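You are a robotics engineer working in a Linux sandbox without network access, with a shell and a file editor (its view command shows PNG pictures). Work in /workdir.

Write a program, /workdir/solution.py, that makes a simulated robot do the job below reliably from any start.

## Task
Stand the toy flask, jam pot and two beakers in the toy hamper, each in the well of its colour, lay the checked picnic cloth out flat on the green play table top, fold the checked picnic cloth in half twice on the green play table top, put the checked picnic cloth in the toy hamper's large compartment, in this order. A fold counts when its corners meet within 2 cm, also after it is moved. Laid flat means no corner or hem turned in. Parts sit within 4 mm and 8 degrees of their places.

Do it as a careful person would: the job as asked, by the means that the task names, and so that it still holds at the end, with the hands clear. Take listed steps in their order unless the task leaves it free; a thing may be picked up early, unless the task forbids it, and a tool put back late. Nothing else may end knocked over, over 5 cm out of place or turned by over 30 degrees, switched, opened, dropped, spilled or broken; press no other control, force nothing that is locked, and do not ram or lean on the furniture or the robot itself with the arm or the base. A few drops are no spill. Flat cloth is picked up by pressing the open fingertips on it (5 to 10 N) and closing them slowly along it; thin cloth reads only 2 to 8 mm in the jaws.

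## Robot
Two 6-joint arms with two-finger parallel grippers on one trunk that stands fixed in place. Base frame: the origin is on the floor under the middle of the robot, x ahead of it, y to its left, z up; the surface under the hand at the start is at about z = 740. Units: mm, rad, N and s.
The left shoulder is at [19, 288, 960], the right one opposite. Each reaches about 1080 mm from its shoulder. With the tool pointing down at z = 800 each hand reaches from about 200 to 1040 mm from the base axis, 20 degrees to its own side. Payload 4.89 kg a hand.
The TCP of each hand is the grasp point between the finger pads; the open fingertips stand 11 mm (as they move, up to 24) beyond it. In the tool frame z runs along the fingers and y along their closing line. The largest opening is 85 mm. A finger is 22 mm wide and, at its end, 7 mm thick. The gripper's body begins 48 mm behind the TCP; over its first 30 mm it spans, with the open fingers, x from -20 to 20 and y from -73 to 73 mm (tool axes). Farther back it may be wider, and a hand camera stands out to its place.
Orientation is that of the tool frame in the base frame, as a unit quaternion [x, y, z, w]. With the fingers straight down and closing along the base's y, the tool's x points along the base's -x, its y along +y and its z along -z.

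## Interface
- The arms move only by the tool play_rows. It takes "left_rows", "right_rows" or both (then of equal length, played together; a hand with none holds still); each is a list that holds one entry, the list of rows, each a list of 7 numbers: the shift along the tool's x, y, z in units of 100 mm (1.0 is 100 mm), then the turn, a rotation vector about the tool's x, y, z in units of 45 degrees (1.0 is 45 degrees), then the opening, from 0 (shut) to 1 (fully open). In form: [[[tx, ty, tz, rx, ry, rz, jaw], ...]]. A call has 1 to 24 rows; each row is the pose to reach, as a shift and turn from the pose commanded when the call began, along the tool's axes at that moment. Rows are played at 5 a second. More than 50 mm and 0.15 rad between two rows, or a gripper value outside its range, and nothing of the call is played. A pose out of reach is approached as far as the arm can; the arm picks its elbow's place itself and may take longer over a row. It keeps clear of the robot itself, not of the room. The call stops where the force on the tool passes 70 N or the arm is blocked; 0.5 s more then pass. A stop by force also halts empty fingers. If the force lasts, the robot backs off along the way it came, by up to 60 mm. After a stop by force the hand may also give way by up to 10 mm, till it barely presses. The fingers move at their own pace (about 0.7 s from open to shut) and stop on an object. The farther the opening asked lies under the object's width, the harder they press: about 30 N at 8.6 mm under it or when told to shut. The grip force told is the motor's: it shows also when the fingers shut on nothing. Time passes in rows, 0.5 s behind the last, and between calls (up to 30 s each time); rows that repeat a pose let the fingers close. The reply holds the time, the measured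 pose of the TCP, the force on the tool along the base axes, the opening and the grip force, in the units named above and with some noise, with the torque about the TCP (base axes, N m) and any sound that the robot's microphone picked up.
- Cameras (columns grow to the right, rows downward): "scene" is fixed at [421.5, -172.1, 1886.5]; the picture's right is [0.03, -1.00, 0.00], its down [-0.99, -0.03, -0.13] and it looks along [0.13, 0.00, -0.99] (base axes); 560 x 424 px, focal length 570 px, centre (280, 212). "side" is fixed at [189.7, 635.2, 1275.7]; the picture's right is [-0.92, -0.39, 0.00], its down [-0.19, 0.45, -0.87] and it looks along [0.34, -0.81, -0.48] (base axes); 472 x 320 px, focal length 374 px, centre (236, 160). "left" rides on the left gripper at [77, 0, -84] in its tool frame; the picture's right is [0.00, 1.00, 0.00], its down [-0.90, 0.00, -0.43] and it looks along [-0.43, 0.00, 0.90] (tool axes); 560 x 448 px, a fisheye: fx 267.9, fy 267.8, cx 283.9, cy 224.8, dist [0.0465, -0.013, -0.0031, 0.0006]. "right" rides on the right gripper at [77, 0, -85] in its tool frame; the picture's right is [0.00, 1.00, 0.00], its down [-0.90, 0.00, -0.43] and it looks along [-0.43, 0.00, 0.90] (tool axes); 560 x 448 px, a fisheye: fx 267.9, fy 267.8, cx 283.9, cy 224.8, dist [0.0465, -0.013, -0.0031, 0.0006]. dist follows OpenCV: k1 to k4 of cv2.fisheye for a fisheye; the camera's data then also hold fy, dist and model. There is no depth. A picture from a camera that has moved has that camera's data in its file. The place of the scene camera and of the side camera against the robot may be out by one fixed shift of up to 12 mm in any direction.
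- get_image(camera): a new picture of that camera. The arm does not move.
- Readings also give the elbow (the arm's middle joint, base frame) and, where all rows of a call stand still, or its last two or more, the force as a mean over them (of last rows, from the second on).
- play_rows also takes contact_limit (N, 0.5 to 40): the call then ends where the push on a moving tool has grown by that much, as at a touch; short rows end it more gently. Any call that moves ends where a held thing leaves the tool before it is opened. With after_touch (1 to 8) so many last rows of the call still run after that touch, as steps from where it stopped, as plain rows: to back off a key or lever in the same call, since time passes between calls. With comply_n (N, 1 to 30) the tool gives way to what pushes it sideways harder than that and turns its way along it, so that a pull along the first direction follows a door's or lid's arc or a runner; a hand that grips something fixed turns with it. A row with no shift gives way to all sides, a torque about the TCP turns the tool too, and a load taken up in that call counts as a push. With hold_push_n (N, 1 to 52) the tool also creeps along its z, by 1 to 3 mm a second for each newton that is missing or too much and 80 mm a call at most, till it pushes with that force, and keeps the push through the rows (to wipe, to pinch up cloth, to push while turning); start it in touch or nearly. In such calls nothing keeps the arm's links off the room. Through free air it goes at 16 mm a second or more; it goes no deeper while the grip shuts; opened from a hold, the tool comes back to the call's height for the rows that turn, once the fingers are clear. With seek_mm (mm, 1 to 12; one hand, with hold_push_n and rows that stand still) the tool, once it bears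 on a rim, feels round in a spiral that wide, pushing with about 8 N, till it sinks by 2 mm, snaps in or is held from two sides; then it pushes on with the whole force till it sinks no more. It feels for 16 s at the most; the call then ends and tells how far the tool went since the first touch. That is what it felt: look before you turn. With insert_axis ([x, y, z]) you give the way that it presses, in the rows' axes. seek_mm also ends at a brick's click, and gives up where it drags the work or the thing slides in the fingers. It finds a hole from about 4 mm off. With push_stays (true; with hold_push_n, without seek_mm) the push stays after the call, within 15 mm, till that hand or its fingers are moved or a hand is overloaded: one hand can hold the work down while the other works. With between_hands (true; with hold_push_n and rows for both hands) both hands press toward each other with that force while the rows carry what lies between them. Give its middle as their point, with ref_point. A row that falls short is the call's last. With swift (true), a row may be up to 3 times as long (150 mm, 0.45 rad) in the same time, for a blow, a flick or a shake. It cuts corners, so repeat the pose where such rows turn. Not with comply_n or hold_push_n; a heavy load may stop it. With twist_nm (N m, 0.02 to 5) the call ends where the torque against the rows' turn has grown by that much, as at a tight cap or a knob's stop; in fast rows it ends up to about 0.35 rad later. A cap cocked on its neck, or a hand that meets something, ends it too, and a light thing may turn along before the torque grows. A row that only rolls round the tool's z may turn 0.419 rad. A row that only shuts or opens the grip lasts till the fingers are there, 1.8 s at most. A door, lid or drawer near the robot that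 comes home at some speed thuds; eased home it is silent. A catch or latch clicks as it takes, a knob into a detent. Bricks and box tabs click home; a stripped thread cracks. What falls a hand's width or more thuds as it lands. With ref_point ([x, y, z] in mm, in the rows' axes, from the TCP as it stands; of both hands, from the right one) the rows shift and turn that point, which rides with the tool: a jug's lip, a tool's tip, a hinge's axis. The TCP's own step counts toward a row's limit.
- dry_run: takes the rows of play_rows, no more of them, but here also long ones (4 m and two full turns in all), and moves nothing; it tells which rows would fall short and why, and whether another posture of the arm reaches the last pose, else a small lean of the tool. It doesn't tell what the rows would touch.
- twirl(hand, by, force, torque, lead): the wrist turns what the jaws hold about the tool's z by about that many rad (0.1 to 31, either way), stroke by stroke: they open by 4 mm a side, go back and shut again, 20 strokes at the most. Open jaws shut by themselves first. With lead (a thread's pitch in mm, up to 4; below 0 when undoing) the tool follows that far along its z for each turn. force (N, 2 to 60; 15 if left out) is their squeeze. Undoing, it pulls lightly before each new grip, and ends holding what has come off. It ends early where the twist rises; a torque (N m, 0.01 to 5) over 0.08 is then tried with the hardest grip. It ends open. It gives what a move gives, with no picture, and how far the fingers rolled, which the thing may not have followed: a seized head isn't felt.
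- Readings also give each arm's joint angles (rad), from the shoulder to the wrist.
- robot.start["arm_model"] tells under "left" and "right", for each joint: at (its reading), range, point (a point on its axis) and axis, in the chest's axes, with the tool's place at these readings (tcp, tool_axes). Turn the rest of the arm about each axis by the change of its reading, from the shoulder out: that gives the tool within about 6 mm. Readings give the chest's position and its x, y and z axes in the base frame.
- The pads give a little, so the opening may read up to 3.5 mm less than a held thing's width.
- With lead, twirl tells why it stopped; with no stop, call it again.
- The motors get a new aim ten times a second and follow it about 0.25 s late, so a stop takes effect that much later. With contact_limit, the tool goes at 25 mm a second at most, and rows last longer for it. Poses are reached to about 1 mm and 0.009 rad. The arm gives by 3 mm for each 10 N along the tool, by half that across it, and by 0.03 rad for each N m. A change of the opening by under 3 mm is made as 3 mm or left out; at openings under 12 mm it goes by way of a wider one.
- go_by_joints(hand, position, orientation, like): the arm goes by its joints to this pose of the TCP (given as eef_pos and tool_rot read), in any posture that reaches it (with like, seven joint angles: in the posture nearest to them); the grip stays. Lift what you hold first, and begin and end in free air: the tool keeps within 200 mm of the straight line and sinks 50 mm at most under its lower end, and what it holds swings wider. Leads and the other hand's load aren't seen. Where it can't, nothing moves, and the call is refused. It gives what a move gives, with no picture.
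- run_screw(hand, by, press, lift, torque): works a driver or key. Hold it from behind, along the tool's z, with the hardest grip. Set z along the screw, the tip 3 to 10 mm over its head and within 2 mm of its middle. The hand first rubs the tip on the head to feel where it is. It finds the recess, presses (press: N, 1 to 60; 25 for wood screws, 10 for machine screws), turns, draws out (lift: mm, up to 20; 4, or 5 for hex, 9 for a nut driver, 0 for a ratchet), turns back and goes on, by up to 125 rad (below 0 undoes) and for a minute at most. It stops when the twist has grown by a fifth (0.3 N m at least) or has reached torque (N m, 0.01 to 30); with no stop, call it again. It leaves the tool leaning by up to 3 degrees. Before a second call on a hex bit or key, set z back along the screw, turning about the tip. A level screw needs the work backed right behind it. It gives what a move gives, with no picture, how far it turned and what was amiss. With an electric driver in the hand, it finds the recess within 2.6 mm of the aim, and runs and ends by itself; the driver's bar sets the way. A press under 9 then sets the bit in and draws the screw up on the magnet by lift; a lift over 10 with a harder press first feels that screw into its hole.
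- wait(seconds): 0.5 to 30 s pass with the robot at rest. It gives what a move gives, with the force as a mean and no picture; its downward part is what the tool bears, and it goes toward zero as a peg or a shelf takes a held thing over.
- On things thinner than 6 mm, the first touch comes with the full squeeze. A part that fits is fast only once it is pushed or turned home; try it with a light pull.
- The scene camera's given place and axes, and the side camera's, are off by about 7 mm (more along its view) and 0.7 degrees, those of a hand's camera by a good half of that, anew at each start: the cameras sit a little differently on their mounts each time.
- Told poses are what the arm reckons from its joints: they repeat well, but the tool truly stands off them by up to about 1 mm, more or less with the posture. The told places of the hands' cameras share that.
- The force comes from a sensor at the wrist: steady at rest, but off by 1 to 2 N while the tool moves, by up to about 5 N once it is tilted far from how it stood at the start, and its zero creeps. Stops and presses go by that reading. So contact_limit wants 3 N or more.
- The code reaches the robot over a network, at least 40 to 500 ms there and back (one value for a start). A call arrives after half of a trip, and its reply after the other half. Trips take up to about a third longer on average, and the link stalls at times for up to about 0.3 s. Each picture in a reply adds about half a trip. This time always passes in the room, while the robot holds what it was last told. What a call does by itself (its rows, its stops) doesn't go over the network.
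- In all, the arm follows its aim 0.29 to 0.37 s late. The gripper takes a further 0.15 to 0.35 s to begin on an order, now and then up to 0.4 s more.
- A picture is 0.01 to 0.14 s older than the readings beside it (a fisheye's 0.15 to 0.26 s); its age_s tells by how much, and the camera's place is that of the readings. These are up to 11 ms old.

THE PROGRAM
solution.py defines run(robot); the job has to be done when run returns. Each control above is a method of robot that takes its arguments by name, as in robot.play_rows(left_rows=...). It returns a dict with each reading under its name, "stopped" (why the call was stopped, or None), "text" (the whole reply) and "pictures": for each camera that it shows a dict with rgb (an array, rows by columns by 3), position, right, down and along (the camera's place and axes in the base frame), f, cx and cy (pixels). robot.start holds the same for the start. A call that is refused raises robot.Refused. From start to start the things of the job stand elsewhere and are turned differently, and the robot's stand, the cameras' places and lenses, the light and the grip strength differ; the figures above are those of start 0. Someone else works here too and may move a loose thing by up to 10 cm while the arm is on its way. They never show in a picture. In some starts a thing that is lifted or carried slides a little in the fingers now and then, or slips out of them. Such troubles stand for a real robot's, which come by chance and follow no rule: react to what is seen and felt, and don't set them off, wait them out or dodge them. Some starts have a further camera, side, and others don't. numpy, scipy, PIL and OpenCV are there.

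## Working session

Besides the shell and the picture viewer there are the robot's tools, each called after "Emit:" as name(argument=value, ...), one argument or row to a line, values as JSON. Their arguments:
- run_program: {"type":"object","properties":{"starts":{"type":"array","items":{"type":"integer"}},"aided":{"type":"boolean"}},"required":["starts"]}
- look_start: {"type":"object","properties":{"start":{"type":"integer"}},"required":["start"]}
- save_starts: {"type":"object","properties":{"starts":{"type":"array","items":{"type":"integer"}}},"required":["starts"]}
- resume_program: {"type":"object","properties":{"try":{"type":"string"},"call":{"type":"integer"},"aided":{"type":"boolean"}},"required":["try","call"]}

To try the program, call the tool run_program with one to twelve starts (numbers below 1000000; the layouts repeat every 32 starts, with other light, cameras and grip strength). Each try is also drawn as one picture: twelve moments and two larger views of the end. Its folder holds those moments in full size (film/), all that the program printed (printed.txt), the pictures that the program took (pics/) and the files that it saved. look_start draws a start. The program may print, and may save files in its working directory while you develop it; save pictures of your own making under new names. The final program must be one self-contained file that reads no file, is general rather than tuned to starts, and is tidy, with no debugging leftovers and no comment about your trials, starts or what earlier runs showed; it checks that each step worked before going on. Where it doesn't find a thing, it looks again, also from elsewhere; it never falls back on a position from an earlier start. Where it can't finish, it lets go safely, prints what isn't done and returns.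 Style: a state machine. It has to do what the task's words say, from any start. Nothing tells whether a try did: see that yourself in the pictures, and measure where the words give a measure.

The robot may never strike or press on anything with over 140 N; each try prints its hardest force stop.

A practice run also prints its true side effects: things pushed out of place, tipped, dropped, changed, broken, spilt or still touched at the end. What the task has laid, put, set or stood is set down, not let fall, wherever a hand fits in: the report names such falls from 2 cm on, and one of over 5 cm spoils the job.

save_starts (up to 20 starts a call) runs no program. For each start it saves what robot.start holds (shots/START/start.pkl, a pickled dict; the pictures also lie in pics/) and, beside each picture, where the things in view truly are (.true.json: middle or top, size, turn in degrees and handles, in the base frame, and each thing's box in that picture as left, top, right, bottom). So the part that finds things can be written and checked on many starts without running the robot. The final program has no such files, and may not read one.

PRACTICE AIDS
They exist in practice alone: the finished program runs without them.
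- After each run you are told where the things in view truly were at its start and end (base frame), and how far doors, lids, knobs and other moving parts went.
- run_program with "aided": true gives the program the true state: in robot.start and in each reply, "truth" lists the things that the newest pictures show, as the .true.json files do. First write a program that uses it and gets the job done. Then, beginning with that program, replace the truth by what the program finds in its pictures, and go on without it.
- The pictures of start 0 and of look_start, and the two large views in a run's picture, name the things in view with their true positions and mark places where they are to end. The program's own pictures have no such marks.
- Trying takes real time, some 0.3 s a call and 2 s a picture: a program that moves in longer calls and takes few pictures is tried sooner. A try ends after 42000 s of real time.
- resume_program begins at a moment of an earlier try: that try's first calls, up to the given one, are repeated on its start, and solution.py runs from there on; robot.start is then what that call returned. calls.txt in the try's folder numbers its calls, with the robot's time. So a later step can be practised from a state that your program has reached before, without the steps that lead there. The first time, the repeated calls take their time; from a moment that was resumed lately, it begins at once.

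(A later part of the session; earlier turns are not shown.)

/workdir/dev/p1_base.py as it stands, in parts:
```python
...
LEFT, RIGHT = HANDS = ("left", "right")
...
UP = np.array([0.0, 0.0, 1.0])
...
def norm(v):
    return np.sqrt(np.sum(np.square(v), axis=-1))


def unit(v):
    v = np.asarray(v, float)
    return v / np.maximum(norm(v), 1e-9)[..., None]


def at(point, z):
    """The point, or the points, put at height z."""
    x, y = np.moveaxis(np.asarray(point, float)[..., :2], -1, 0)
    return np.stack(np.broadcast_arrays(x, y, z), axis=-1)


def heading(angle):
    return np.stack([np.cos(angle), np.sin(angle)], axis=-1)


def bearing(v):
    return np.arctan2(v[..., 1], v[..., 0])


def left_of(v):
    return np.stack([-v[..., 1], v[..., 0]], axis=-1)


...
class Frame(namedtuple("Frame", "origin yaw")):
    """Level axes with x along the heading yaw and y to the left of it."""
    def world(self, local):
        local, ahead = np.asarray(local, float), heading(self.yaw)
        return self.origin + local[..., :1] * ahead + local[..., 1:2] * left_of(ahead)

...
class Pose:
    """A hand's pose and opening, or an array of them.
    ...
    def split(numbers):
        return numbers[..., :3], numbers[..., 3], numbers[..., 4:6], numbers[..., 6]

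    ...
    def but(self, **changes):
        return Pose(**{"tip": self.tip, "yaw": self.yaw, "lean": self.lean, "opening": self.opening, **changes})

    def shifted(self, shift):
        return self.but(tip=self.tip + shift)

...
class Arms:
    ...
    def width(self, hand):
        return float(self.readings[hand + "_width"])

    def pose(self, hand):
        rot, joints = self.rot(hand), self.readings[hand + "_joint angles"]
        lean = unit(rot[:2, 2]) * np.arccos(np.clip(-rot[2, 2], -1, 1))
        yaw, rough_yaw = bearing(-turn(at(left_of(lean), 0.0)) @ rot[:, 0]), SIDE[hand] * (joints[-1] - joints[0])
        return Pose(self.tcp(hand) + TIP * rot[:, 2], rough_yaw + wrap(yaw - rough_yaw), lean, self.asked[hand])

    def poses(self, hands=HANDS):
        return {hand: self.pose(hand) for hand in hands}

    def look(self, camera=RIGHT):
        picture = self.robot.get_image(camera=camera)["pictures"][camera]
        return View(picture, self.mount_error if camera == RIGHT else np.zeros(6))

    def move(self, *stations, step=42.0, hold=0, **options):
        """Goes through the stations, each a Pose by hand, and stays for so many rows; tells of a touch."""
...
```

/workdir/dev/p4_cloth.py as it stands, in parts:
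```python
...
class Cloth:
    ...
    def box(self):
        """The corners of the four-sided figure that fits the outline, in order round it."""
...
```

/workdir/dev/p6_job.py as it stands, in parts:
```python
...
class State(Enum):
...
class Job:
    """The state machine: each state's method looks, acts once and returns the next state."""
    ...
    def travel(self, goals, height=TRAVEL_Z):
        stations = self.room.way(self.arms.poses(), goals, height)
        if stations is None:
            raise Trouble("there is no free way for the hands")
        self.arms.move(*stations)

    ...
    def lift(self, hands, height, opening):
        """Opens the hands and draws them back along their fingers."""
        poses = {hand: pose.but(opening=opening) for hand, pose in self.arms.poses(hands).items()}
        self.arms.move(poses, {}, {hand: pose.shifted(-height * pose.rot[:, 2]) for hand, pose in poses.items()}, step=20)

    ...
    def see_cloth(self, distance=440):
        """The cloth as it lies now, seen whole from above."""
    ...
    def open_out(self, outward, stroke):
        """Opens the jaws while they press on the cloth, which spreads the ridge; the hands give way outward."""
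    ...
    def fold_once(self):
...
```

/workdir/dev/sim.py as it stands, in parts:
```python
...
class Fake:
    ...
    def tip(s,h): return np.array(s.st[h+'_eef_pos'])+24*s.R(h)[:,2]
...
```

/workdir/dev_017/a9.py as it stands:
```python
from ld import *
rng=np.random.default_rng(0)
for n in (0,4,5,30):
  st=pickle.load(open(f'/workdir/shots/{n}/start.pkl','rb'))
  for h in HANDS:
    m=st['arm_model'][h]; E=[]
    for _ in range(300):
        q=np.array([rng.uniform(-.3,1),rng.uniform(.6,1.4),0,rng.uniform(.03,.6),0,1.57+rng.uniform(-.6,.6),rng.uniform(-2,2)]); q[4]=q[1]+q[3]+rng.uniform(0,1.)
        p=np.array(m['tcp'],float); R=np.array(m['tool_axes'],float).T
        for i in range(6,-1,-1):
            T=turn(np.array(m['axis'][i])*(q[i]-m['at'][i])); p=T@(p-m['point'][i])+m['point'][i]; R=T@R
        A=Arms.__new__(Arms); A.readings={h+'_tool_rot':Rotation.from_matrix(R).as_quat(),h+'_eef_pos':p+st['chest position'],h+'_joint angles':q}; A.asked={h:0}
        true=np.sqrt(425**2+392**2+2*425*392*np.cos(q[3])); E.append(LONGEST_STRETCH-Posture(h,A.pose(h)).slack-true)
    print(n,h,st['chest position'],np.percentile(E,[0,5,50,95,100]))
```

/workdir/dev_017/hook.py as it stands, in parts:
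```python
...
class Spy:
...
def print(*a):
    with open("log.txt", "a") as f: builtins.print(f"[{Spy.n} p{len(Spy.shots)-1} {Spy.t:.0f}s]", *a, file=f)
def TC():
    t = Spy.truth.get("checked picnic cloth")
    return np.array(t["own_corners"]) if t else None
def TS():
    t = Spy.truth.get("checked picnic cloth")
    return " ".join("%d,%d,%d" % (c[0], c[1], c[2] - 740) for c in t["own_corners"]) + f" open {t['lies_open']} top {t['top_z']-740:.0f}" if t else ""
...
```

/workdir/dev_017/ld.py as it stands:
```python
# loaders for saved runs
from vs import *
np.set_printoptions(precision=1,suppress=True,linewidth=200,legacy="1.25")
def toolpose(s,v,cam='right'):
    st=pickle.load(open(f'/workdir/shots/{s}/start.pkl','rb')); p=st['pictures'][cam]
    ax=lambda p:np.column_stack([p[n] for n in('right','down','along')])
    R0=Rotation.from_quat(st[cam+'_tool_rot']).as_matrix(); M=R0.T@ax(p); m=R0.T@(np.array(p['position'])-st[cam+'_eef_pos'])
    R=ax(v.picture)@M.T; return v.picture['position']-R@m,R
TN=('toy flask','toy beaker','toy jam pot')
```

```bash
cd /workdir && cat dev/p4_cloth.py dev/p5_plan.py
```

```text
# ---------------------------------------------------------------------------------------- the cloth

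Corner = namedtuple("Corner", "index point sides angle sureness")


class Cloth:
    """The cloth's outline as one view shows it, counter-clockwise, and what can be told from that outline."""

    PITCH = 1.25

    def __init__(self, view, table, hamper, z=TABLE_Z + 2):
        self.grid = grid = Map(table, TABLE_HALF + 60, self.PITCH, z)
        red, straw, green, clear, self.shade = view.sample(
            [view.colour("red"), view.colour("straw"), view.green, view.clear, view.red], grid.points)
        checks = cv2.morphologyEx((red * clear > 0.5).astype(np.uint8), cv2.MORPH_OPEN, self.brush(2))
        body = cv2.morphologyEx(checks, cv2.MORPH_CLOSE, self.brush(13))
        body = self.largest(cv2.morphologyEx(body, cv2.MORPH_OPEN, self.brush(4)))
        # The pale checks along the outline can be told only from the table's green and the hamper's straw.
        near = cv2.dilate(body, self.brush(16))
        ground = (green > 0.5) | ((straw > 0.5) & (hamper.beyond(HAMPER_HALF, grid.points) < 20) & (body == 0))
        doubtful = cv2.dilate(cv2.erode((1 - near) & ~ground, self.brush(4)), self.brush(18))
        mask = (body | near & (1 - doubtful)) & ~ground & (clear > 0.5)
        self.mask = self.largest(cv2.morphologyEx(mask, cv2.MORPH_OPEN, self.brush(2)))
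        self.share = float(self.mask.sum()) * (self.PITCH / CLOTH_SIDE) ** 2
        self.seen = self.share > 0.04
        if not self.seen:
            return
        self.whole = clear[cv2.dilate(self.mask, self.brush(5)) > 0].min() > 0.5
        contour = cv2.findContours(self.mask, cv2.RETR_EXTERNAL, cv2.CHAIN_APPROX_NONE)[0][0][:, 0, ::-1]
        self.outline = spaced(grid.world(contour), 1.05)
        self.centre = grid.world(np.argwhere(self.mask).mean(axis=0))
        inner = cv2.erode(self.mask, self.brush(2)) > 0
        self.spots, self.whiteness = grid.points[inner][:, :2], np.exp(-self.shade[inner])

    def brush(self, radius):
        return cv2.getStructuringElement(cv2.MORPH_ELLIPSE, (2 * int(radius / self.PITCH) + 1,) * 2)

    @staticmethod
    def largest(mask):
        contours = cv2.findContours(mask, cv2.RETR_EXTERNAL, cv2.CHAIN_APPROX_SIMPLE)[0]
        return cv2.drawContours(0 * mask, sorted(contours, key=cv2.contourArea)[-1:], -1, 1, -1)

    def depth(self, point):
        """How far inside the outline the point lies."""
        return cv2.pointPolygonTest(self.outline.astype(np.float32), tuple(map(float, point[:2])), True)

    def has_moved(self, view):
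        """Whether the view shows bare table where the cloth was, or checks where it wasn't."""
        red, green = view.sample([view.colour("red"), view.green], self.grid.points)
        near = norm(self.grid.points - view.position) < 240
        bare = (green > 0.5) & (cv2.dilate((red > 0.5).astype(np.uint8), self.brush(16)) == 0)
        bare = (cv2.erode(bare.astype(np.uint8), self.brush(3)) > 0) & (cv2.erode(self.mask, self.brush(6)) > 0)
        covered = (red > 0.5) & (cv2.dilate(self.mask, self.brush(12)) == 0)
        print("moved?", int((bare & near).sum() * 1.56), int((covered & near).sum() * 1.56))  #DBG
        return (covered & near).sum() * self.PITCH ** 2 > 700

    def hem_likeness(self, points, direction):
        """1 where the checks run along the direction, as they do at a hem; -1 where they cross it diagonally."""
        near = norm(self.spots - points.mean(axis=0)) < 24
        spots, whiteness = self.spots[near], self.whiteness[near]
        if len(spots) < 50:
            return 0.0
        angles = np.linspace(0, np.pi, 36, endpoint=False)
        waves = np.exp(2j * np.pi / CHECK_PERIOD * spots @ heading(bearing(direction) + angles).T)
        power = np.abs((whiteness - whiteness.mean()) @ waves) ** 4
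        return float(power @ np.cos(4 * angles) / power.sum())

    def corner_at(self, index):
        """The outline's corner at that point, with how surely it is one of the cloth's own four."""
        runs = [self.outline[(index + way * np.arange(5, 40)) % len(self.outline)] for way in (-1, 1)]
        sides = np.array([unit(np.polyfit(np.arange(len(run)), run, 1)[0]) for run in runs])
        angle = np.arccos(np.clip(sides[0] @ sides[1], -1, 1))
        point = self.outline[index]
        if 0.6 < angle < 2.2:
            sharp = crossing([run.mean(axis=0) for run in runs], sides)
            point = sharp if norm(sharp - point) < 7 else point
        hems = np.mean([self.hem_likeness(run, side) for run, side in zip(runs, sides)])
        return Corner(index, point, sides, angle, ramp(abs(angle - np.pi / 2), 0.5, 0.2) * ramp(hems, 0.0, 0.65))

    @cached_property
    def corners(self):
        outline = self.outline
        bend = wrap(bearing(np.roll(outline, -22, axis=0) - outline) - bearing(outline - np.roll(outline, 22, axis=0)))
        bend = np.mean([np.roll(bend, shift) for shift in range(-3, 4)], axis=0)
        corners = []
        while bend.max() > 0.5:
            corners.append(self.corner_at(int(bend.argmax())))
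            bend[(corners[-1].index + np.arange(-24, 25)) % len(bend)] = 0
        return corners

    def hem_between(self, one, other):
        """How surely the outline from one corner on to the other is a straight hem."""
        run = np.roll(self.outline, -one.index, axis=0)[:(other.index - one.index) % len(self.outline)]
        straight = ramp(np.abs((run - one.point) @ left_of(unit(other.point - one.point))).max(), 50, 22)
        if not straight:
            return 0.0
        hems = [self.hem_likeness(part, part[-1] - part[0]) for part in np.array_split(run, 7)[1:-1]]
        return straight * ramp(np.mean(hems), -0.1, 0.6)

    def shoulders(self):
        """The outline's length, and its widest point on either side of that line with the farther end and the width."""
        points = self.outline[::4]
        lengths = norm(points[:, None] - points)
        ends = [self.corner_at(4 * index) for index in np.unravel_index(lengths.argmax(), lengths.shape)]
        beside = (self.outline - ends[0].point) @ left_of(unit(ends[1].point - ends[0].point))
        apex = max(ends, key=lambda end: norm(end.point - self.centre))
        away = np.abs(norm(self.outline - apex.point) - 1.07 * CLOTH_SIDE)
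        widest = [int(np.argmax(way * beside - 0.5 * away)) for way in (1, -1)]
        return lengths.max(), [(apex, self.corner_at(index), abs(beside[index])) for index in widest]

    @cached_property
    def box(self):
        """The corners of the four-sided figure that fits the outline, in order round it."""
        box = cv2.boxPoints(cv2.minAreaRect(self.outline.astype(np.float32))).astype(float)
        for _ in range(2):
            ends = np.roll(box, -1, axis=0)
            aims = np.linspace(box, ends, 41, axis=1)[:, 3:-3]
            runs = self.outline[norm(aims[:, :, None] - self.outline).argmin(axis=-1)].astype(np.float32)
            lines = np.array([cv2.fitLine(run, cv2.DIST_HUBER, 0, 0.01, 0.01)[:, 0] for run in runs], float)
            if np.abs(np.sum(lines[:, :2] * unit(ends - box), axis=-1)).min() > 0.95:
                box = np.array([crossing(pair[:, 2:], pair[:, :2]) for pair in (lines[[i - 1, i]] for i in range(4))])
        return box

    @property
    def sides(self):
        """The lengths of the box's sides; each runs from the corner of its number to the next."""
        return norm(np.roll(self.box, -1, axis=0) - self.box)

    def stripes_along(self, side):
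        """Points at even steps just inside that side of the box, and how much cloth the stripes count up to each."""
        start, end = self.box[side], self.box[(side + 1) % 4]
        frame = Frame(start, bearing(end - start))
        inward = np.sign(frame.local(self.centre)[1])
        local = np.stack(np.meshgrid(np.arange(-20, norm(end - start) + 20), inward * np.arange(10.0, 31.0)), axis=-1)
        points = frame.world(local)
        points = points[:, pick(self.mask, self.grid.cells(points)[..., ::-1]).mean(axis=0) > 0.5]
        shade, steps = pick(self.shade, self.grid.cells(points)[..., ::-1]).mean(axis=0), np.arange(points.shape[1])
        waves = (shade - gaussian_filter1d(shade, 12)) * np.exp(-2j * np.pi * steps / CHECK_PERIOD)
        ahead = np.unwrap(np.angle(gaussian_filter1d(waves, 7, mode="constant"))) * CHECK_PERIOD / (2 * np.pi)
        return points[0] - 10 * inward * left_of(heading(frame.yaw)), steps + ahead - ahead[0]

    @cached_property
    def middles(self):
        """The point of each side of the box that has as much cloth before it as behind it, wrinkles included."""
        return np.array([points[np.abs(counted - counted[-1] / 2).argmin()]
                         for points, counted in map(self.stripes_along, range(4))])

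    @cached_property
    def tips(self):
        """The points of the outline that reach farthest into the box's corners."""
        return self.outline[np.argmax(self.outline @ (self.box - self.box.mean(axis=0)).T, axis=0)]

    @property
    def unevenness(self):
        """How far the outline and the box stray from each other at the most."""
        distances = norm(np.vstack([self.box, spaced(self.box, 2.0)])[:, None] - self.outline)
        return max(distances.min(axis=0).max(), distances.min(axis=1).max())


def crossing(points, directions):
    """Where two lines meet."""
    normals = left_of(directions)
    return np.linalg.solve(normals, np.sum(normals * points, axis=-1))


# ---------------------------------------------------------------------------------------- planning

Site = namedtuple("Site", "point outward cost lean_cost", defaults=(0.0, 1.0))
Grip = namedtuple("Grip", "pose outward cost")


class Plan(namedtuple("Plan", "grips carry lay swing goal cost")):
    """How the cloth is gripped, and the stations that carry it and lay it down, turned by the swing."""

    @property
    def poses(self):
        return {hand: grip.pose for hand, grip in self.grips.items()}


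class Room:
    """What the arms have to keep clear of, and poses and ways that do so."""

    SPARE = 4.0
    LEANS = np.arange(-0.8, 0.81, 0.1)

    def __init__(self, table, hamper):
        self.table, self.hamper = table, hamper
        self.loose, self.stood = {}, []

    def in_well(self, toy):
        return Sighting(toy, at(self.hamper.world(toy.well), HAMPER_FLOOR_Z + toy.height / 2), UP)

    def slack(self, hand, pose):
        """How far the arm is, in this pose, from its limits and from anything in the room."""
        posture = Posture(hand, pose)
        balls, index = posture.balls, np.arange(len(Posture.RADII))
        (x, y), z = np.moveaxis(self.table.local(balls), -1, 0), balls[..., 2]
        gaps = [TABLE_HALF[0] + GAP_TO_BACK_WALL - x,
                TABLE_HALF[1] + y + np.where(z - Posture.RADII > SILL_Z, GAP_TO_SIDE_WALL, GAP_TO_SILL),
                np.where(index < Posture.FINGERTIPS, np.inf, z - TABLE_Z),
                np.where(index < Posture.HAND_AND_WRIST, balls[..., 0] - CHEST_FRONT_X, np.inf)]
        local = self.hamper.local(balls)
        blocks = [(norm(np.maximum(np.abs(local - middle) - half, 0)), HAMPER_RIM_Z) for middle, half in HAMPER_WALLS]
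        for thing in [*self.loose.values(), *map(self.in_well, self.stood)]:
            toy = thing.toy
            radius, rise = (toy.radius, toy.height / 2) if thing.upright else (toy.height / 2, toy.radius)
            blocks.append((np.maximum(norm((balls - thing.middle)[..., :2]) - radius, 0), thing.middle[2] + rise))
        gaps += [np.hypot(beside, np.maximum(z - top, 0)) for beside, top in blocks]
        return np.minimum(posture.slack, np.min(np.min(gaps, axis=0) - Posture.RADII, axis=-1))

    def reaching(self, hand, pose):
        """The pose, leaned no more than it takes to reach it and clear the walls."""
        if self.slack(hand, pose) >= 2 * self.SPARE:
            return pose
        leaned = pose.but(lean=pose.lean + self.extra_leans(hand, pose.tip))
        return leaned[np.argmax(np.minimum(self.slack(hand, leaned), 2 * self.SPARE))]

    def extra_leans(self, hand, point):
        away = bearing(point - ARM_BASE[hand])
        ways = heading(np.array([away, self.table.yaw - np.pi / 4, self.table.yaw - np.pi / 2, away + np.pi]))
        return (np.arange(0.0, 1.21, 0.1)[:, None, None] * ways).reshape(-1, 2)

    def viewpoint(self, target, distance, yaw=0.1, aslant=0.1):
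        """A pose from which the right hand's camera sees the target."""
        poses = Pose(target, yaw, self.extra_leans(RIGHT, target))
        poses = poses.shifted(-poses.rot @ (distance * unit([-aslant, 0.0, 1.0]) + CAMERA_MOUNT))
        return poses[np.argmax(np.minimum(self.slack(RIGHT, poses), 2 * self.SPARE))]

    def is_clear(self, poses, stations):
        """Whether the way through the stations is free; arms that start in a tight spot may not go deeper."""
        path = path_through(poses, [{}, *stations], 25.0)
        gap = gap_between(*(Posture(hand, path[hand]).balls for hand in HANDS)) - self.SPARE
        slacks = [gap, *(self.slack(hand, path[hand]) for hand in HANDS)]
        return all(slack.min() >= min(0.0, slack[0] - 2) for slack in slacks)

    def way(self, poses, goals, height):
        """Stations that take the hands up, across at the height and down to their goals without meeting."""
        park = {hand: {hand: PARKED[hand].but(opening=poses[hand].opening)} for hand in HANDS}
        single = {hand: {hand: goals[hand]} if hand in goals else {} for hand in HANDS}
        for legs in ([goals], [single[RIGHT], single[LEFT]], [single[LEFT], single[RIGHT]],
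                     [park[LEFT], single[RIGHT], single[LEFT]], [park[RIGHT], single[LEFT], single[RIGHT]],
                     [{**park[LEFT], **park[RIGHT]}, goals]):
            now, stations = dict(poses), []
            for leg in filter(None, legs):
                for part in (0.0, 0.5, 1.0):
                    between = {hand: Pose(*Pose.split(now[hand].numbers * (1 - part) + goal.numbers * part))
                               for hand, goal in leg.items()}
                    stations.append({hand: self.reaching(hand, pose.shifted(UP * max(height - pose.tip[2], 0)))
                                     for hand, pose in between.items()})
                stations.append(leg)
                now.update(leg)
            if self.is_clear(poses, stations):
                return stations
        return None

    def level_poses(self, hand, point, yaw, opening):
        """Poses whose level jaws touch down at the point, and a cost for each: endless where it isn't free."""
        leans = self.LEANS[:, None] * heading(yaw)
        ahead, rise = 8 * unit(leans) * ramp(norm(leans), 0.0, 0.2)[:, None], FINGER_HALF_WIDTH * np.sin(norm(leans))
        poses = Pose(point + at(ahead, rise), yaw, leans, opening)
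        return poses, np.where(self.slack(hand, poses) >= self.SPARE, norm(leans) + norm(leans) ** 2, np.inf)

    def side_by_side(self, choices):
        """The cheapest poses, out of each hand's choices, that keep clear of each other, and their cost."""
        costs = sum(np.ix_(*(cost for _, cost in choices.values())))
        if len(choices) == 2 and np.isfinite(costs.min()):
            one, other = (Posture(hand, poses).balls for hand, (poses, _) in choices.items())
            costs = np.where(gap_between(one[:, None], other) >= 4 * self.SPARE, costs, np.inf)
        best = np.unravel_index(costs.argmin(), costs.shape)
        return {hand: poses[index] for (hand, (poses, _)), index in zip(choices.items(), best)}, costs.min()

    def grips(self, sites, opening):
        """The ways for the hands to pinch, each at one of its sites, cheapest first."""
        choices = {hand: [] for hand in sites}
        for hand in sites:
            for site, flip in product(sites[hand], (-0.5, 0.5)):
                away = bearing(site.point - ARM_BASE[hand])
                yaw = away + wrap(site.outward + flip * np.pi - away)
                poses, costs = self.level_poses(hand, site.point, yaw, opening)
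                if np.isfinite(costs.min()) and self.table.beyond(TABLE_HALF, site.point) < -18:
                    choices[hand].append((site, (poses, costs * site.lean_cost + site.cost + 0.02 * abs(yaw - away))))
        ways = []
        for chosen in product(*choices.values()):
            poses, cost = self.side_by_side({hand: choice for hand, (_, choice) in zip(sites, chosen)})
            if np.isfinite(cost):
                ways.append({hand: Grip(poses[hand], site.outward, cost / len(sites))
                             for hand, (site, _) in zip(sites, chosen)})
        return sorted(ways, key=lambda way: sum(grip.cost for grip in way.values()))

    def places(self, hold, tips):
        """Frames, each with a cost, in which the cloth fits on the table and the tips reach, now and next time."""
        origins = Map(self.table, TABLE_HALF, 12.0).points[..., :2].reshape(-1, 1, 2)
        border, places = np.vstack([spaced(np.array(hold.footprint), 30.0), hold.footprint]), []
        for yaw in self.table.yaw + np.radians(hold.headings if hold.dip else np.arange(-180, 180, 15)):
            points = origins + rotated(border, yaw)
            crowding = np.maximum(self.table.beyond(TABLE_HALF - 30, points), -self.hamper.beyond(HAMPER_HALF + 45, points))
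            cost = (np.maximum(crowding.max(axis=1), 0) / 24) ** 3 + 0.25 * abs(wrap(yaw - hold.lead))
            cost += norm(points.mean(axis=1) - HANDY_PLACE) / 500
            cost += 2 * ramp(norm(origins + rotated(hold.next_grips, yaw) - ARM_BASE[LEFT][:2]).min(axis=1), 930, 1030)
            for (hand, tip), back in product(tips.items(), (0,) if hold.dip else (0, hold.slope[0][0])):
                spots = origins[:, 0] + rotated(tip - (back, 0), yaw)
                distance, (x, y) = norm(spots - ARM_BASE[hand][:2]), self.table.local(spots).T
                cost += 0.3 * ramp(distance, 950, 1090) if back else ramp(distance, 900, 1050)
                cost[(distance > (1090 if back else 1040)) | (x > TABLE_HALF[0] - 45) | (y < 70 - TABLE_HALF[1])] = np.inf
            for _ in range(3):
                best = cost.argmin()
                places.append((cost[best], Frame(origins[best, 0], yaw)))
                cost[norm(origins[:, 0] - origins[best]) < 20] = np.inf
        return [place for place in places if place[0] < 6]

    def track(self, goal, hold, tips):
        """The frames and heights that held cloth is drawn through to the goal.

        With a dip, the free hem first hangs below the table's near edge, which combs it backward.
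        """
        if not hold.dip:
            return [(Frame(goal.world((-back, 0)), goal.yaw), height) for back, height in hold.slope]
        landing = [(back, height) for back, height in hold.slope if height < hold.dip]
        track = self.track(goal, Hold(landing, 0), tips)
        while self.table.local(track[0][0].world(tips))[:, 0].max() > -TABLE_HALF[0] - 40:
            (origin, yaw), _ = track[0]
            bend = np.clip(self.table.yaw - yaw, -0.12, 0.12)
            track.insert(0, (Frame(origin - 20 * heading(yaw + bend / 2), yaw + bend), hold.dip))
        return [(track[0][0], hold.slope[0][1]), *track[:-len(landing):3], *track[-len(landing):]]

    def carrying(self, grips, start, goal, hold):
        """The plan that takes the pinched cloth from the start frame to the goal frame, or None."""
        spots = {hand: start.local(grip.pose.tip) for hand, grip in grips.items()}
        wide = {hand: hold.widened(spot) for hand, spot in spots.items()}
        track, floor = self.track(goal, hold, list(wide.values())), floor_under(goal.origin, self.hamper)
        first, top = track[0]
        first_swing = wrap(first.yaw - start.yaw)
        swing = first_swing + goal.yaw - first.yaw
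        choices = {}
        for hand, grip in grips.items():
            yaw = grip.pose.yaw + swing
            poses = Pose(at(goal.world(wide[hand]), floor + track[-1][1] + FINGER_HALF_WIDTH * np.sin(np.abs(self.LEANS))),
                         yaw, self.LEANS[:, None] * heading(yaw), 0.0)
            cost = 0.5 * norm(poses.lean) + 0.6 * norm(poses.lean - rotated(grip.pose.lean, swing))
            opened = poses.but(opening=44.0).shifted(at(hold.stroke * heading(grip.outward + swing), 0))
            choices[hand] = poses, np.where(np.minimum(self.slack(hand, poses), self.slack(hand, opened)) >= 1, cost, np.inf)
        ends, cost = self.side_by_side(choices)
        if np.isinf(cost):
            return None

        def station(frame, tips, height, part=1.0):
            turned = frame.yaw - first.yaw + first_swing
            return {hand: self.reaching(hand, Pose(
                at(frame.world(tips[hand]), floor + height), grip.pose.yaw + turned,
                rotated(grip.pose.lean * (1 - part) + rotated(ends[hand].lean, -swing) * part, turned), 0.0))
                for hand, grip in grips.items()}

        carry = [station(Frame(start.origin + (first.origin - start.origin) * part, first.yaw - first_swing * (1 - part)),
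                         spots, top, part) for part in np.linspace(0, 1, 5)]
        lay = [station(frame, wide, height) for frame, height in track[:-1]] + [ends]
        if not self.is_clear({**PARKED, **{hand: grip.pose for hand, grip in grips.items()}}, carry + lay):
            return None
        return Plan(grips, carry, lay, swing, goal, cost)

    def plan(self, ways, start, places, hold):
        """The cheapest plan out of the ways to grip and the places to lay the cloth, or None."""
        tries = []
        for grips, (cost, goal) in product(ways, places):
            swing = wrap(goal.yaw - start.yaw)
            line = bearing(grips[RIGHT].pose.tip - grips[LEFT].pose.tip) + swing if len(grips) == 2 else -1.0
            rolls = [bearing(goal.origin - ARM_BASE[hand][:2]) - grip.pose.yaw - swing for hand, grip in grips.items()]
            if -2.6 < line < 0.6 and np.max(np.abs(rolls)) < np.pi:
                tries.append((cost + sum(grip.cost for grip in grips.values()) + 0.1 * abs(swing), grips, goal))
        best, failures = None, Counter()
        for cost, grips, goal in sorted(tries, key=lambda entry: entry[0]):
            if best and cost > best.cost - 0.15 or sum(failures.values()) > 160:
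                break
            if failures[id(grips)] < 12 and failures[id(goal)] < 4:
                plan = self.carrying(grips, start, goal, hold)
                if plan and (not best or cost + plan.cost < best.cost):
                    best = plan._replace(cost=cost + plan.cost)
                failures.update((id(grips), id(goal)))
        return best

    def plan_on_table(self, ways, start, hold):
        """The cheapest plan that lays the cloth on the table: over its edge, else down a long or a short slope."""
        plans, plain = [], hold._replace(dip=0.0)
        kinds = [(plain, 1.5), (plain._replace(slope=np.array(hold.slope) * (0.82, 1.0)), 2.0)]
        for kind, cost in [(hold, 0.0), *kinds] if hold.dip else [(kind, cost - 1.5) for kind, cost in kinds]:
            if ways and not any(plan.cost < cost + 1.0 for plan in plans):
                tips = {hand: hold.widened(start.local(grip.pose.tip)) for hand, grip in ways[0].items()}
                plan = self.plan(ways, start, self.places(kind, tips), kind)
                plans += [plan._replace(cost=plan.cost + cost)] if plan else []
        return min(plans, key=lambda plan: plan.cost, default=None)


class Hold(namedtuple("Hold", "slope stroke footprint next_grips lead widen dip headings",
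                      defaults=((), [(0, 0)], 0.0, 0.0, 0.0, (0, 15)))):
    """How held cloth comes down, in a frame at the held corner, hem or fold with x the way that it is drawn.

    The slope lists the tips' distances back from the end and their heights. The hands move apart by widen
    before it, and outward by the stroke as they open. The lead is the heading that suits best.
    """

    def widened(self, tip):
        return tip + (0, np.sign(tip[1]) * self.widen / 2)


INSET = 35.0
HANDY_PLACE = np.array([620.0, -100.0])
LANDING = [(30, 38), (-10, 30), (0, 6)]
CORNER_HOLD = Hold([(410, 380), *LANDING], 27, [(20, 0), (-260, 100), (-390, 0), (-260, -100)], [(-45, 0)], 2.0)
PACK_HOLD = Hold([(120, 168), (120, 104), (84, 78), (36, 40), (0, 7)], 0)


def hem_hold(span, widen, surer_side):
    """Both hands on one edge. Unless they are a side's length apart, some cloth lies beyond the less sure corner."""
    skew = np.arccos(min(CLOTH_SIDE / span, 1.0))
    beyond = 0.8 * (CLOTH_SIDE * (np.cos(skew) + np.sin(skew)) - span)
    left, right = (span / 2 + (beyond if way * surer_side < 0 else 0.0) for way in (1, -1))
    front, back = 30, 30 - CLOTH_SIDE * np.cos(skew)
    footprint = np.array([(front, -span / 2), (front, span / 2), (back, left), (back, -right)])
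    return Hold([(310, 290), (300, 245), (160, 125), *LANDING], 27, footprint, side_middles(footprint), 0.0, widen, 120.0)


def fold_hold(width):
    footprint = np.array([(5, -width / 2), (5, width / 2), (-CLOTH_SIDE / 2, width / 2), (-CLOTH_SIDE / 2, -width / 2)])
    next_grips = side_middles(footprint)[::2] if width > 0.75 * CLOTH_SIDE else footprint[:2] - (30, 0)
    return Hold([(200, 150), (200, 124), (140, 98), (60, 48), (0, 5)], 0, footprint, next_grips, dip=65.0)


def corner_sites(cloth, corner, hamper, lead):
    """Where to pinch with both fingertips on the cloth next to a corner: across either edge, or along the middle."""
    middle, sites = unit(corner.sides.sum(axis=0)), []
    for inward in (*(unit(middle - side * (side @ middle)) for side in corner.sides), middle):
        if inward is middle:
            spots, cost = corner.point + np.arange(INSET + 8, INSET + 24, 3)[:, None] * middle, 0.5 * ramp(corner.angle, 0.9, 1.4)
        else:
            along = unit(middle - inward * (inward @ middle))
            spots, cost = corner.point + INSET * inward + np.arange(12, 40, 3)[:, None] * along, 0.0
        for index, spot in enumerate(spots):
            if cloth.depth(spot + 26 * inward) > 7 and cloth.depth(spot - 22 * inward) > 2:
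                cost += 0.12 * index + 0.4 * (1 + inward @ heading(lead))
                sites.append(Site(at(spot, floor_under(spot, hamper) + 5), bearing(-inward), cost))
                break
    return sites
```

```bash
cd /workdir && cat dev/x2.py dev/x3.py dev/rs.py dev/simx.py dev/ed.py
```

```text
def LR(job, tag, cams=("right",)):
    for c in cams: job.arms.look(c)
    print(" ", tag, TS(), (job.arms.pose(RIGHT).tip - (0, 0, 740)).round(1), job.arms.width(RIGHT))
def spine(job):
    job.cloth = None; cloth = job.see_cloth(300); lead = job.lead
    ends = cloth.box[np.argsort(cloth.box @ heading(lead))[2:]]; across = left_of(ends[0] - ends[1])
    return Frame(ends.mean(axis=0), bearing(across * np.sign(across @ heading(lead))))
def scoop(job, lean, w=40.0):
    arms = job.arms; s = spine(job); back = -heading(s.yaw)
    def pose(x, z): return Pose(at(s.world((x - w / 2 * np.cos(lean), 0)), TABLE_Z + z + (w / 2 + 7) * np.sin(lean) - 2.0), s.yaw - np.pi / 2, lean * back, w)
    lo = 1.5 if lean > 0.2 else 6
    job.travel({RIGHT: pose(6, 25)}); arms.move({RIGHT: pose(6, lo)}, {}, {RIGHT: pose(-14, lo)}, step=10); LR(job, "under %.1f" % lean)
    arms.move({RIGHT: pose(-28, lo + 14)}, step=7); LR(job, "raised")
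    arms.move(*({RIGHT: pose(-28, lo + 14).but(opening=j)} for j in (32., 24., 16., 0., 0., 0.))); LR(job, "shut")
    return s
def exp(job):
    arms = job.arms
    job.fold_once(); job.fold_twice()
    for lean in (0.55, 0.0, 0.3):
        try:
            s = scoop(job, lean)
            def p(x, z): return {RIGHT: Pose(at(s.world((x, 0)), TABLE_Z + z), s.yaw - np.pi / 2, (0, 0), 0.0)}
            if lean != 0.3:
                arms.move(p(-35, 40), p(-8, 14), step=15); job.lift([RIGHT], 35, 30.0); continue
            s = Frame(job.room.hamper.world(COMPARTMENT), np.pi / 2)
            arms.move(p(-190, 60), p(-150, 75), p(-70, 75), step=18); LR(job, "rim", ("side",))
            arms.move(p(10, 50), p(66, 18), step=18); LR(job, "laid", ("side",)); job.lift([RIGHT], 35, 30.0)
            job.cloth_place = s.origin
        except Trouble as t: print("TROUBLE", t); job.let_go()
    spine(job)
    return State.DONE

def LR(job, tag, cam="left"):
    job.arms.look(cam); c = TC()
    print(" ", tag, "bottom y %d %d top y %d %d" % (c[0, 1], c[1, 1], c[3, 1], c[2, 1]), "len %d %d" % (norm(c[0] - c[1]), norm(c[3] - c[2])), "top", TS().split()[-1], [round(job.arms.pose(h).tip[2] - 740, 1) for h in HANDS], [job.arms.width(h) for h in HANDS], job.arms.readings[cam + "_contact_force"])
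def part(job, poses, push=4, stop=34, snap=False):
    arms = job.arms; now = arms.poses(poses); opening = max(p.opening for p in poses.values())
    arms.move(*({h: now[h].but(opening=j) for h in now} for j in [opening] * 4 + list(np.arange(opening - 6, stop, -6)) + [stop] * 2), hold_push_n=push)
    if snap: LR(job, "tent")
    up = {h: p.shifted(3 * UP) for h, p in arms.poses(poses).items()}
    arms.move(up, {}, *({h: p.but(opening=j) for h, p in up.items()} for j in list(np.arange(stop - 8, 12, -8)) + [0.0] * 3))
    print("pinched", [arms.width(h) for h in poses])
def exp(job):
    arms = job.arms
    grips = job.fold_grips; job.fold_grips = lambda c, s, o: grips(c, s, 60.0); job.pinch = lambda poses: part(job, poses)
    job.fold_once(); job.see_cloth()
    for row, opening, push, stop in ((6, 62.0, 4, 34), (3, 62.0, 2.5, 26), (9, 62.0, 7, 26)):
        c = TC()[:, :2]; one, other = c[[0, 3]].mean(axis=0), c[[1, 2]].mean(axis=0); u = unit(other - one)
        f = Frame({6: (one + other) / 2, 3: one + 73 * u, 9: other - 73 * u}[row], bearing(-left_of(u)))
        P = {LEFT: Pose(at(f.world((18, 0)), 746), f.yaw, (0, 0), opening)}
        job.travel({**P, RIGHT: PARKED[RIGHT]}, 845 if row == 6 else 785); LR(job, "row %d push %.1f" % (row, push))
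        try:
            part(job, P, push, stop, True); LR(job, "shut"); p = arms.pose(LEFT)
            arms.move({LEFT: p.shifted(22 * UP)}, step=11); LR(job, "up"); arms.move({LEFT: p.shifted(2 * UP)}, step=11)
            job.open_out({LEFT: 0.0}, 0); LR(job, "open")
        except Trouble as t: print("TROUBLE", t); job.lift([LEFT], 30, 50.0)
    c = TC()[2, :2]; p = Pose(at(c + (20, -18), 748), 0.0, (0, 0), 0.0)
    job.travel({LEFT: p}, 785); arms.move({LEFT: p}, hold=5, hold_push_n=3); LR(job, "pressed")
    p = arms.pose(LEFT); arms.move({LEFT: p.shifted((24, 0, 0))}, step=3, hold=1, hold_push_n=3); print(TS()); LR(job, "dragged"); print(TS())
    job.lift([LEFT], 30, 44.0)
    return State.DONE
Job.MOST_VISITS[State.SURVEY] = 1
# build solution.py for a resume: python3 rs.py run start STATE [extra.py]   (extra may define exp(job))
import sys,pickle,os,numpy as np
r,s,state=int(sys.argv[1]),sys.argv[2],sys.argv[3]
K=pickle.load(open(f'/workdir/runs/{r:03d}_start{s}/shots.pkl','rb'))['keep']
src=f'''

def _init(self, robot, plain=Job.__init__):
    robot.start = dict(robot.start, pictures={{}}); plain(self, robot)
    hamper = Frame(np.array({list(map(float,K['hamper'][0]))}), {float(K['hamper'][1])})
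    self.room = Room(Frame(hamper.origin + [75, -268], 0.0), hamper); self.arms.mount_error = np.array({list(map(float,K['cal']))})
    KEEP.update(cal=self.arms.mount_error, hamper=tuple(hamper))
    if "{state}" != "STAND_TOYS": self.room.stood = list(TOYS)
Job.__init__ = _init
Job.survey = lambda self: exp(self) or State.{state}
def exp(job): pass
'''
for f in sys.argv[4:]: src+=open('/workdir/dev/'+f).read()
open('/workdir/dev/_rs.py','w').write(src); os.system('sh /workdir/dev/b.sh _rs.py')
# offline smoke test of a resume build: python3 simx.py start stage x y
import sys; A=sys.argv[1:]; sys.argv=sys.argv[:1]
exec(open('/workdir/dev/sim.py').read())
f=Fake(int(A[0])); f.toys=[f.room.in_well(t) for t in TOYS]; f.stage=A[1]; f.cf=Frame(np.array([float(A[2]),float(A[3])]),0.02); a,b=dict(flat=(145,145),half=(73,145),quarter=(73,73))[A[1]]; f.poly=np.array([(a,b),(-a,b),(-a,-b),(a,-b)],float)
open('log.txt','w'); run(f); builtins.print('\n'.join(l[:170] for l in open('log.txt').read().split('\n')))
def sub(f,a,b):
    f='/workdir/dev/'+f; s=open(f).read(); assert s.count(a)==1,(f,a,s.count(a)); open(f,'w').write(s.replace(a,b))
def cut(f,a,b,new):
    f='/workdir/dev/'+f; s=open(f).read(); assert s.count(a)==1,(f,a,s.count(a)); i=s.index(a); j=s.index(b,i+1) if b else len(s); open(f,'w').write(s[:i]+new+s[j:])
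```

```bash
cd /workdir/dev && cat > x3.py <<'EOF'

import os
def variant(tag, n=4):
    for i in range(n):
        try: os.mkdir("/tmp/v_%s_%d" % (tag, i)); return i
        except FileExistsError: pass
        except Exception as e: print("nolock", e); break
    return os.urandom(1)[0] % n
def LR(job, tag, cam="right"):
    job.arms.look(cam); c = TC()
    if c is None: return
    print(" ", tag, "bottom y %d %d top y %d %d" % (c[0, 1], c[1, 1], c[3, 1], c[2, 1]), "len %d %d" % (norm(c[0] - c[1]), norm(c[3] - c[2])), "top", TS().split()[-1], round(job.arms.pose(cam).tip[2] - 740, 1), job.arms.width(cam), job.arms.readings[cam + "_contact_force"])
def part(job, poses, push=4, stop=34, snap=False):
    arms = job.arms; now = arms.poses(poses); opening = max(p.opening for p in poses.values())
    arms.move(*({h: now[h].but(opening=j) for h in now} for j in [opening] * 4 + list(np.arange(opening - 6, stop, -6)) + [stop] * 2), hold_push_n=push)
    if snap: LR(job, "tent")
    up = {h: p.shifted((2 + push / 4) * UP) for h, p in arms.poses(poses).items()}
    arms.move(up, {}, *({h: p.but(opening=j) for h, p in up.items()} for j in list(np.arange(stop - 8, 12, -8)) + [0.0] * 3))
    print("pinched", [arms.width(h) for h in poses])
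def exp(job):
    arms = job.arms; V = variant("x3a") if Spy.truth or True else 0; print("VARIANT", V, time.strftime("%H:%M:%S"), os.getcwd())
    grips = job.fold_grips; job.fold_grips = lambda c, s, o: grips(c, s, (60.0, 54.0)[V % 2]); job.pinch = lambda poses: part(job, poses, 4, (34, 30)[V % 2])
    job.fold_once(); cloth = job.see_cloth()
    tests = [((6, 62.0, 4, 34, 0), (3, 62.0, 2.5, 26, 0), (9, 62.0, 8, 26, 0)), ((6, 50.0, 7, 22, 0.3), (3, 76.0, 5, 30, 0), (9, 50.0, 14, 22, 0))][V % 2]
    for row, opening, push, stop, lean in tests:
        c = TC()[:, :2] if TC() is not None else cloth.box[np.argsort(cloth.box[:, 0])[[0, 1, 1, 0]]]
        one, other = c[[0, 3]].mean(axis=0), c[[1, 2]].mean(axis=0)
        if one[1] > other[1]: one, other = other, one
        u = unit(other - one)
        f = Frame({6: (one + other) / 2, 3: one + 73 * u, 9: other - 73 * u}[row], bearing(-left_of(u)))
        P = {RIGHT: Pose(at(f.world((18, 0)), 746 + 11 * lean), f.yaw, lean * heading(f.yaw), opening)}
        try:
            job.travel(P, 845 if row == 6 else 785); LR(job, "row %d w %d push %.1f lean %.1f" % (row, opening, push, lean))
            part(job, P, push, stop, True); LR(job, "shut"); p = arms.pose(RIGHT)
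            arms.move({RIGHT: p.shifted(22 * UP)}, step=11); LR(job, "up"); arms.move({RIGHT: p.shifted(2 * UP)}, step=11)
            job.open_out({RIGHT: 0.0}, 0); LR(job, "open")
        except Trouble as t: print("TROUBLE", t); job.lift([RIGHT], 30, 50.0)
    c = TC()[2, :2] if TC() is not None else other
    p = Pose(at(c + 22 * np.sign(cloth.centre - c), 748), 0.0, (0, 0), 0.0)
    job.travel({RIGHT: p}, 785); arms.move({RIGHT: p}, hold=5, hold_push_n=6); LR(job, "pressed"); print(TS())
    p = arms.pose(RIGHT); arms.move({RIGHT: p.shifted((24, 0, 0))}, step=3, hold=1, hold_push_n=6); LR(job, "dragged"); print(TS())
    job.lift([RIGHT], 30, 44.0); print("END", time.strftime("%H:%M:%S"))
    return State.DONE
Job.MOST_VISITS[State.SURVEY] = 1
EOF
python3 rs.py 17 30 DONE x3.py && python3 simx.py 30 flat 613 -312; rmdir /tmp/v_x3a_*; cat a9.py
```

```text
[0 p-1 0s] == SURVEY
[0 p-1 0s] VARIANT 0 03:00:59 /tmp/s9595
[2 p0 4s] SEE  share 1.05 True [297. 296. 297. 296.] unev 2.4
[2 p0 4s] plan cost 0.5 swing -0.0 lead 0 [ 693.6 -306.1] yaws [-1.5, -1.5] end leans [0.0, 0.0]
[4 p1 9s] moved? 0 0
[6 p1 18s] pinched [0.0, 0.0]
[7 p1 23s] While trying to find the table and the hamper: the cloth has slipped out of the jaws
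[10 p1 31s] Not done: find the table and the hamper; stand the toys in their wells; lay the cloth out flat; draw the cloth's sides taut; fold the cloth in half; fold the 
[10 p1 31s] real 5

from ld import *
import re
L=[]
for f in sorted(glob.glob('/workdir/runs/017*/log.txt'))+sorted(glob.glob('/workdir/runs/02[0-2]*/log.txt')):
    r,s=re.search(r'runs/(\d+)_start(\d+)',f).groups(); n=0
    for l in open(f):
        m=re.search(r' p(\d+) .*SEE.* open (\S+) .*share (\S+)',l)
        if m and (float(m[2])>.9 and r=='017' or r!='017' and m[1]=='3') and n<3: L.append((r,s,int(m[1]))); n+=1
for r,s,k in L:
    v,h,table,sh=shot(r,s,k); c=Cloth(v,table,h); t=tcl(sh); out=[]
    for i in range(4):
        P,m=c.stripes_along(i); u=unit(c.box[(i+1)%4]-c.box[i]); j=np.abs(m-m[-1]/2).argmin()
        inw=left_of(u)*np.sign(left_of(u)@(c.centre-P[j])); ss=np.arange(-20,20)
        pr=pick(c.shade,c.grid.cells(P[j]+ss[:,None]*u+np.arange(10,31)[:,None,None]*inw)[...,::-1]).mean(0); ph=np.angle(((pr-pr.mean())*np.exp(2j*np.pi*ss/20)).sum())*20/2/np.pi
        out.append('%3d>%3d sh%+3.0f snap%+3.0f'%(len(P),m[-1],(P[j]-side_middles(c.box)[i])@u,ph%10-5))
    print(r,s,k,t['lies_open'],'unev %.0f'%c.unevenness,' | '.join(out))
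```

```bash
cd /workdir/dev && cat sim.py
```

```text
# crude offline world: perfect motion, flat rendering, canned cloth behaviour. python3 sim.py [-v] starts...
import os,json,sys,time
exec(open('/workdir/solution.py').read())
os.makedirs("/tmp/s%d"%os.getpid(),exist_ok=True); os.chdir("/tmp/s%d"%os.getpid())
COL=dict(blue=(40,90,200),purple=(130,80,190),yellow=(220,185,40),pink=(225,110,165))
class Fake:
    class Refused(Exception): pass
    def __init__(s,n):
        s.start=pickle.load(open(f'/workdir/shots/{n}/start.pkl','rb')); s.st={k:v for k,v in s.start.items() if k!='pictures'}; s.st.update(text='',stopped=None)
        T=list({str(t.get('centre',t.get('top'))):t for c in('left','right','scene') for t in json.load(open(f'/workdir/shots/{n}/pics/000_{c}.true.json'))['things']}.values()); g=lambda nm:[t for t in T if t['name']==nm]
        s.table=Frame(np.array(g('green play table top')[0]['top'][:2]),0.); s.h=Frame(s.table.origin-[75,-268],0.); s.rng=np.random.default_rng(n)
        s.toys=[Sighting(toy,np.array(t['centre']),UP) for toy,t in zip(TOYS,g('toy flask')+g('toy jam pot')+g('toy beaker'))]; s.held=None
        if LIE: k=n%4; s.toys[k]=Sighting(TOYS[k],at(s.toys[k].middle,756.5),at(heading(s.rng.uniform(0,6.3)),0))
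        c=np.array(g('checked picnic cloth')[0]['centre'][:2]); s.cf=Frame(c,s.rng.uniform(0,6.3)); s.poly=np.array([(80,80),(20,80),(-50,50),(-75,0),(-60,-55),(0,-75),(55,-50),(80,20.)]); s.stage='heap'
        s.yaw={h:0. for h in HANDS}; s.hold={}; s.trail=[]; s.room=Room(s.table,s.h); s.worst=[99,99]; s.log=[]
        p=s.start['pictures']['right']; s.p=p; ax=np.column_stack([p[k] for k in('right','down','along')]); R0=s.R(RIGHT); s.M=R0.T@ax; s.m=R0.T@(np.array(p['position'])-s.st['right_eef_pos'])
        v=View(p,np.zeros(6)); v.axes=np.diag([1,1,-1.]); v.position=np.zeros(3); s.rays=v.on_level(np.moveaxis(np.mgrid[:448,:560][::-1],0,-1),-1)*[1,1,-1]
    def R(s,h): return Rotation.from_quat(s.st[h+'_tool_rot']).as_matrix()
    def tip(s,h): return np.array(s.st[h+'_eef_pos'])+24*s.R(h)[:,2]
    def play_rows(s,**kw):
        H=[h for h in HANDS if h+'_rows' in kw]; rows={h:np.array(kw[h+'_rows'][0]) for h in H}; p0={h:(np.array(s.st[h+'_eef_pos']),s.R(h)) for h in H}; stop=None; N=len(rows[H[0]]); assert 1<=N<=24
        for h in H:
            r=np.vstack([np.zeros(7),rows[h]]); rs=Rotation.from_rotvec(r[:,3:6]*np.pi/4)
            if norm(np.diff(r[:,:3],axis=0)).max()>(1.5 if kw.get('swift') else .5) or (rs[:-1].inv()*rs[1:]).magnitude().max()>.15 or r[:,6].min()<0 or r[:,6].max()>1: raise s.Refused('step')
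        s.st['time_s']+=.9+4*('hold_push_n' in kw)
        for i in range(N):
            for h in H:
                old=s.R(h); op=s.tip(h); R=p0[h][1]@turn(rows[h][i,3:6]*np.pi/4); s.st[h+'_eef_pos']=p0[h][0]+p0[h][1]@rows[h][i,:3]*100; s.st[h+'_tool_rot']=Rotation.from_matrix(R).as_quat()
                s.yaw[h]-=Rotation.from_matrix(old.T@R).as_rotvec()[2]; s.st[h+'_joint angles']=[-SIDE[h]*s.yaw[h],0]; w=rows[h][i,6]*85; tip=s.tip(h); dt=max(.2,norm(tip-op)/25*('contact_limit' in kw))
                if h==RIGHT:
                    if s.held is None and 20<w<31:
                        for k,t in enumerate(s.toys):
                            if norm(t.level(t.toy.grip_at)-tip)<18: s.held=(k,(t.middle-tip)@R,t.axis@R)
                    if s.held:
                        k,m,a=s.held; t=s.toys[k]=s.toys[k]._replace(middle=tip+R@m,axis=R@a)
                        if w>36: s.held=None
                        else: w=2*t.toy.radius-.3
                        if 'contact_limit' in kw and t.level(0)[2]<floor_under(t.middle,s.h)+2: stop='as was asked'
                if w==0 and 'hold_push_n' in kw and h not in s.hold and s.st[h+'_width']>5: s.hold[h]=1; s.trail=[]
                if w==0 and 'hold_push_n' in kw and not s.hold and i and s.stage=='flat':
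                    k=norm(s.cf.world(s.poly)-tip[:2]).argmin(); s.poly[k]+=.85*(s.cf.local(tip)-s.cf.local(op))
                if w>10 and h in s.hold:
                    if all(k in H for k in s.hold): s.drop(); s.hold={}
                    else: del s.hold[h]
                s.st[h+'_width']=2. if h in s.hold else w
            s.st['time_s']+=dt
            if s.hold: s.trail.append(np.mean([s.tip(h) for h in s.hold],0))
            if len(s.hold)==2 and 'contact_limit' in kw and norm(s.tip(LEFT)-s.tip(RIGHT))>(290 if s.stage=='kite' else 266): stop='as was asked'
            A=Arms.__new__(Arms); A.readings=s.st; A.asked={h:s.st[h+'_width'] for h in HANDS}; P=A.poses(); s.yaw={h:float(P[h].yaw) for h in HANDS}
            if i%2 or i==N-1:
                w=[min(s.room.slack(h,P[h]) for h in H),gap_between(*(Posture(h,P[h]).balls for h in HANDS))]
                if min(w)<-3 and min(w)<min(s.worst): print('TIGHT',np.round(w),P[LEFT].numbers,P[RIGHT].numbers)
                s.worst=np.minimum(s.worst,w)
            if stop: break
        return dict(s.st,stopped=stop)
    def drop(s):
        m=s.trail[-1]; far=[p for p in s.trail if norm((p-m)[:2])>70]
        if not far: return
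        lead=bearing(m-far[-1]); L=290
        if len(s.hold)==1: s.stage,o,P='kite',70,[(0,0),(-300,85),(-400,0),(-290,-95)]
        elif s.stage=='kite':
            a=.41; sg=s.rng.choice([1,-1]); s.stage,o='as',65; f=Frame(np.array([0,158.]),-a); P=f.world([(0,0),(-L,0),(-L,-L),(-L*np.tan(a),-L)]); f=Frame(np.array([0,158.]),a); P=np.array([(0,0),(-L,0),(-L,-L),(-L*np.tan(a),-L)])
            s.cf=Frame(Frame(m[:2]+o*heading(lead),lead).world((0,158*sg)),lead+a*sg); s.poly=P*[1,sg]; s.log.append(s.stage); return
        elif s.stage in('as','heap'): s.stage,o,P='flat',70,[(-20,L/2),(-L,L/2),(-L,-L/2),(-25,-L/2)]
        elif s.stage=='flat': s.stage,o,P='half',12,[(0,L/2),(-L/2,L/2),(-L/2,-L/2),(0,-L/2)]
        else: s.stage,o,P=dict(half='quarter').get(s.stage,'packed'),12+32*(s.stage!='half'),[(0,L/4),(-L/2,L/4),(-L/2,-L/4),(0,-L/4)]
        s.cf=Frame(m[:2]+o*heading(lead),lead+s.rng.normal()*.02); s.poly=np.array(P,float); s.log.append(s.stage)
    def get_image(s,camera):
        pass
        R=s.R(RIGHT); ax=R@s.M; pos=np.array(s.st['right_eef_pos'])+R@s.m; d=s.rays@ax.T; hit=lambda z:(pos+d*((z-pos[2])/np.minimum(d[...,2:],-1e-3)))[...,:2]
        im=np.full((448,560,3),150,np.uint8); g=hit(741); im[s.table.beyond(TABLE_HALF,g)<0]=(120,148,128)
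        l=s.cf.local(g); mk=cv2.fillPoly(np.zeros((1000,1000),np.uint8),[np.round(s.poly+500).astype(np.int32)],1); c=pick(mk,np.clip(l+500,-5,1005))>.5
        cl=np.array([(200,200,200),(190,120,120),(170,45,45)])[((l//10)%2).sum(-1).astype(int)]
        if s.stage!='packed': im[c]=cl[c]
        im[(s.h.beyond(HAMPER_HALF,hit(770))<0)|(s.h.beyond(HAMPER_HALF,g)<0)]=(185,170,135)
        if s.stage=='packed': im[c]=cl[c]
        w=hit(758)
        for t in TOYS: im[np.abs(norm(w-s.h.world(t.well))-18.5)<1.3]=COL[t.colour]
        pic=dict(s.p,rgb=im,position=pos,right=ax[:,0],down=ax[:,1],along=ax[:,2]); v=View(pic,np.zeros(6))
        for t in sorted(s.toys,key=lambda t:-norm(t.middle-pos)):
            lb=t.labels(v); im[lb==1]=COL[t.toy.colour]; im[lb==2]=205
        return dict(pictures={camera:pic},text='')
V='-v' in sys.argv; LIE='-l' in sys.argv
for n in [int(a) for a in sys.argv[1:] if a[0]!='-']:
    open('log.txt','w'); f=Fake(n); t0=time.time(); Spy.n=0; run(f); L=open('log.txt').read().split('\n')
    if V: builtins.print('\n'.join(l[:230] for l in L if '==' not in l))
    import re
    builtins.print(n,f.h.origin.astype(int),' '.join(f.log),'%ds'%f.st['time_s'],'cpu%d'%(time.time()-t0),np.round(f.worst),'costs',' '.join(m[1]+'@'+m[2] for l in L for m in [re.search(r'cost (\S+) swing \S+ lead (\S+)',l)] if m),[l[-110:] for l in L if 'While' in l or 'Error' in l or 'TIGHT' in l][:2],flush=True)
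```

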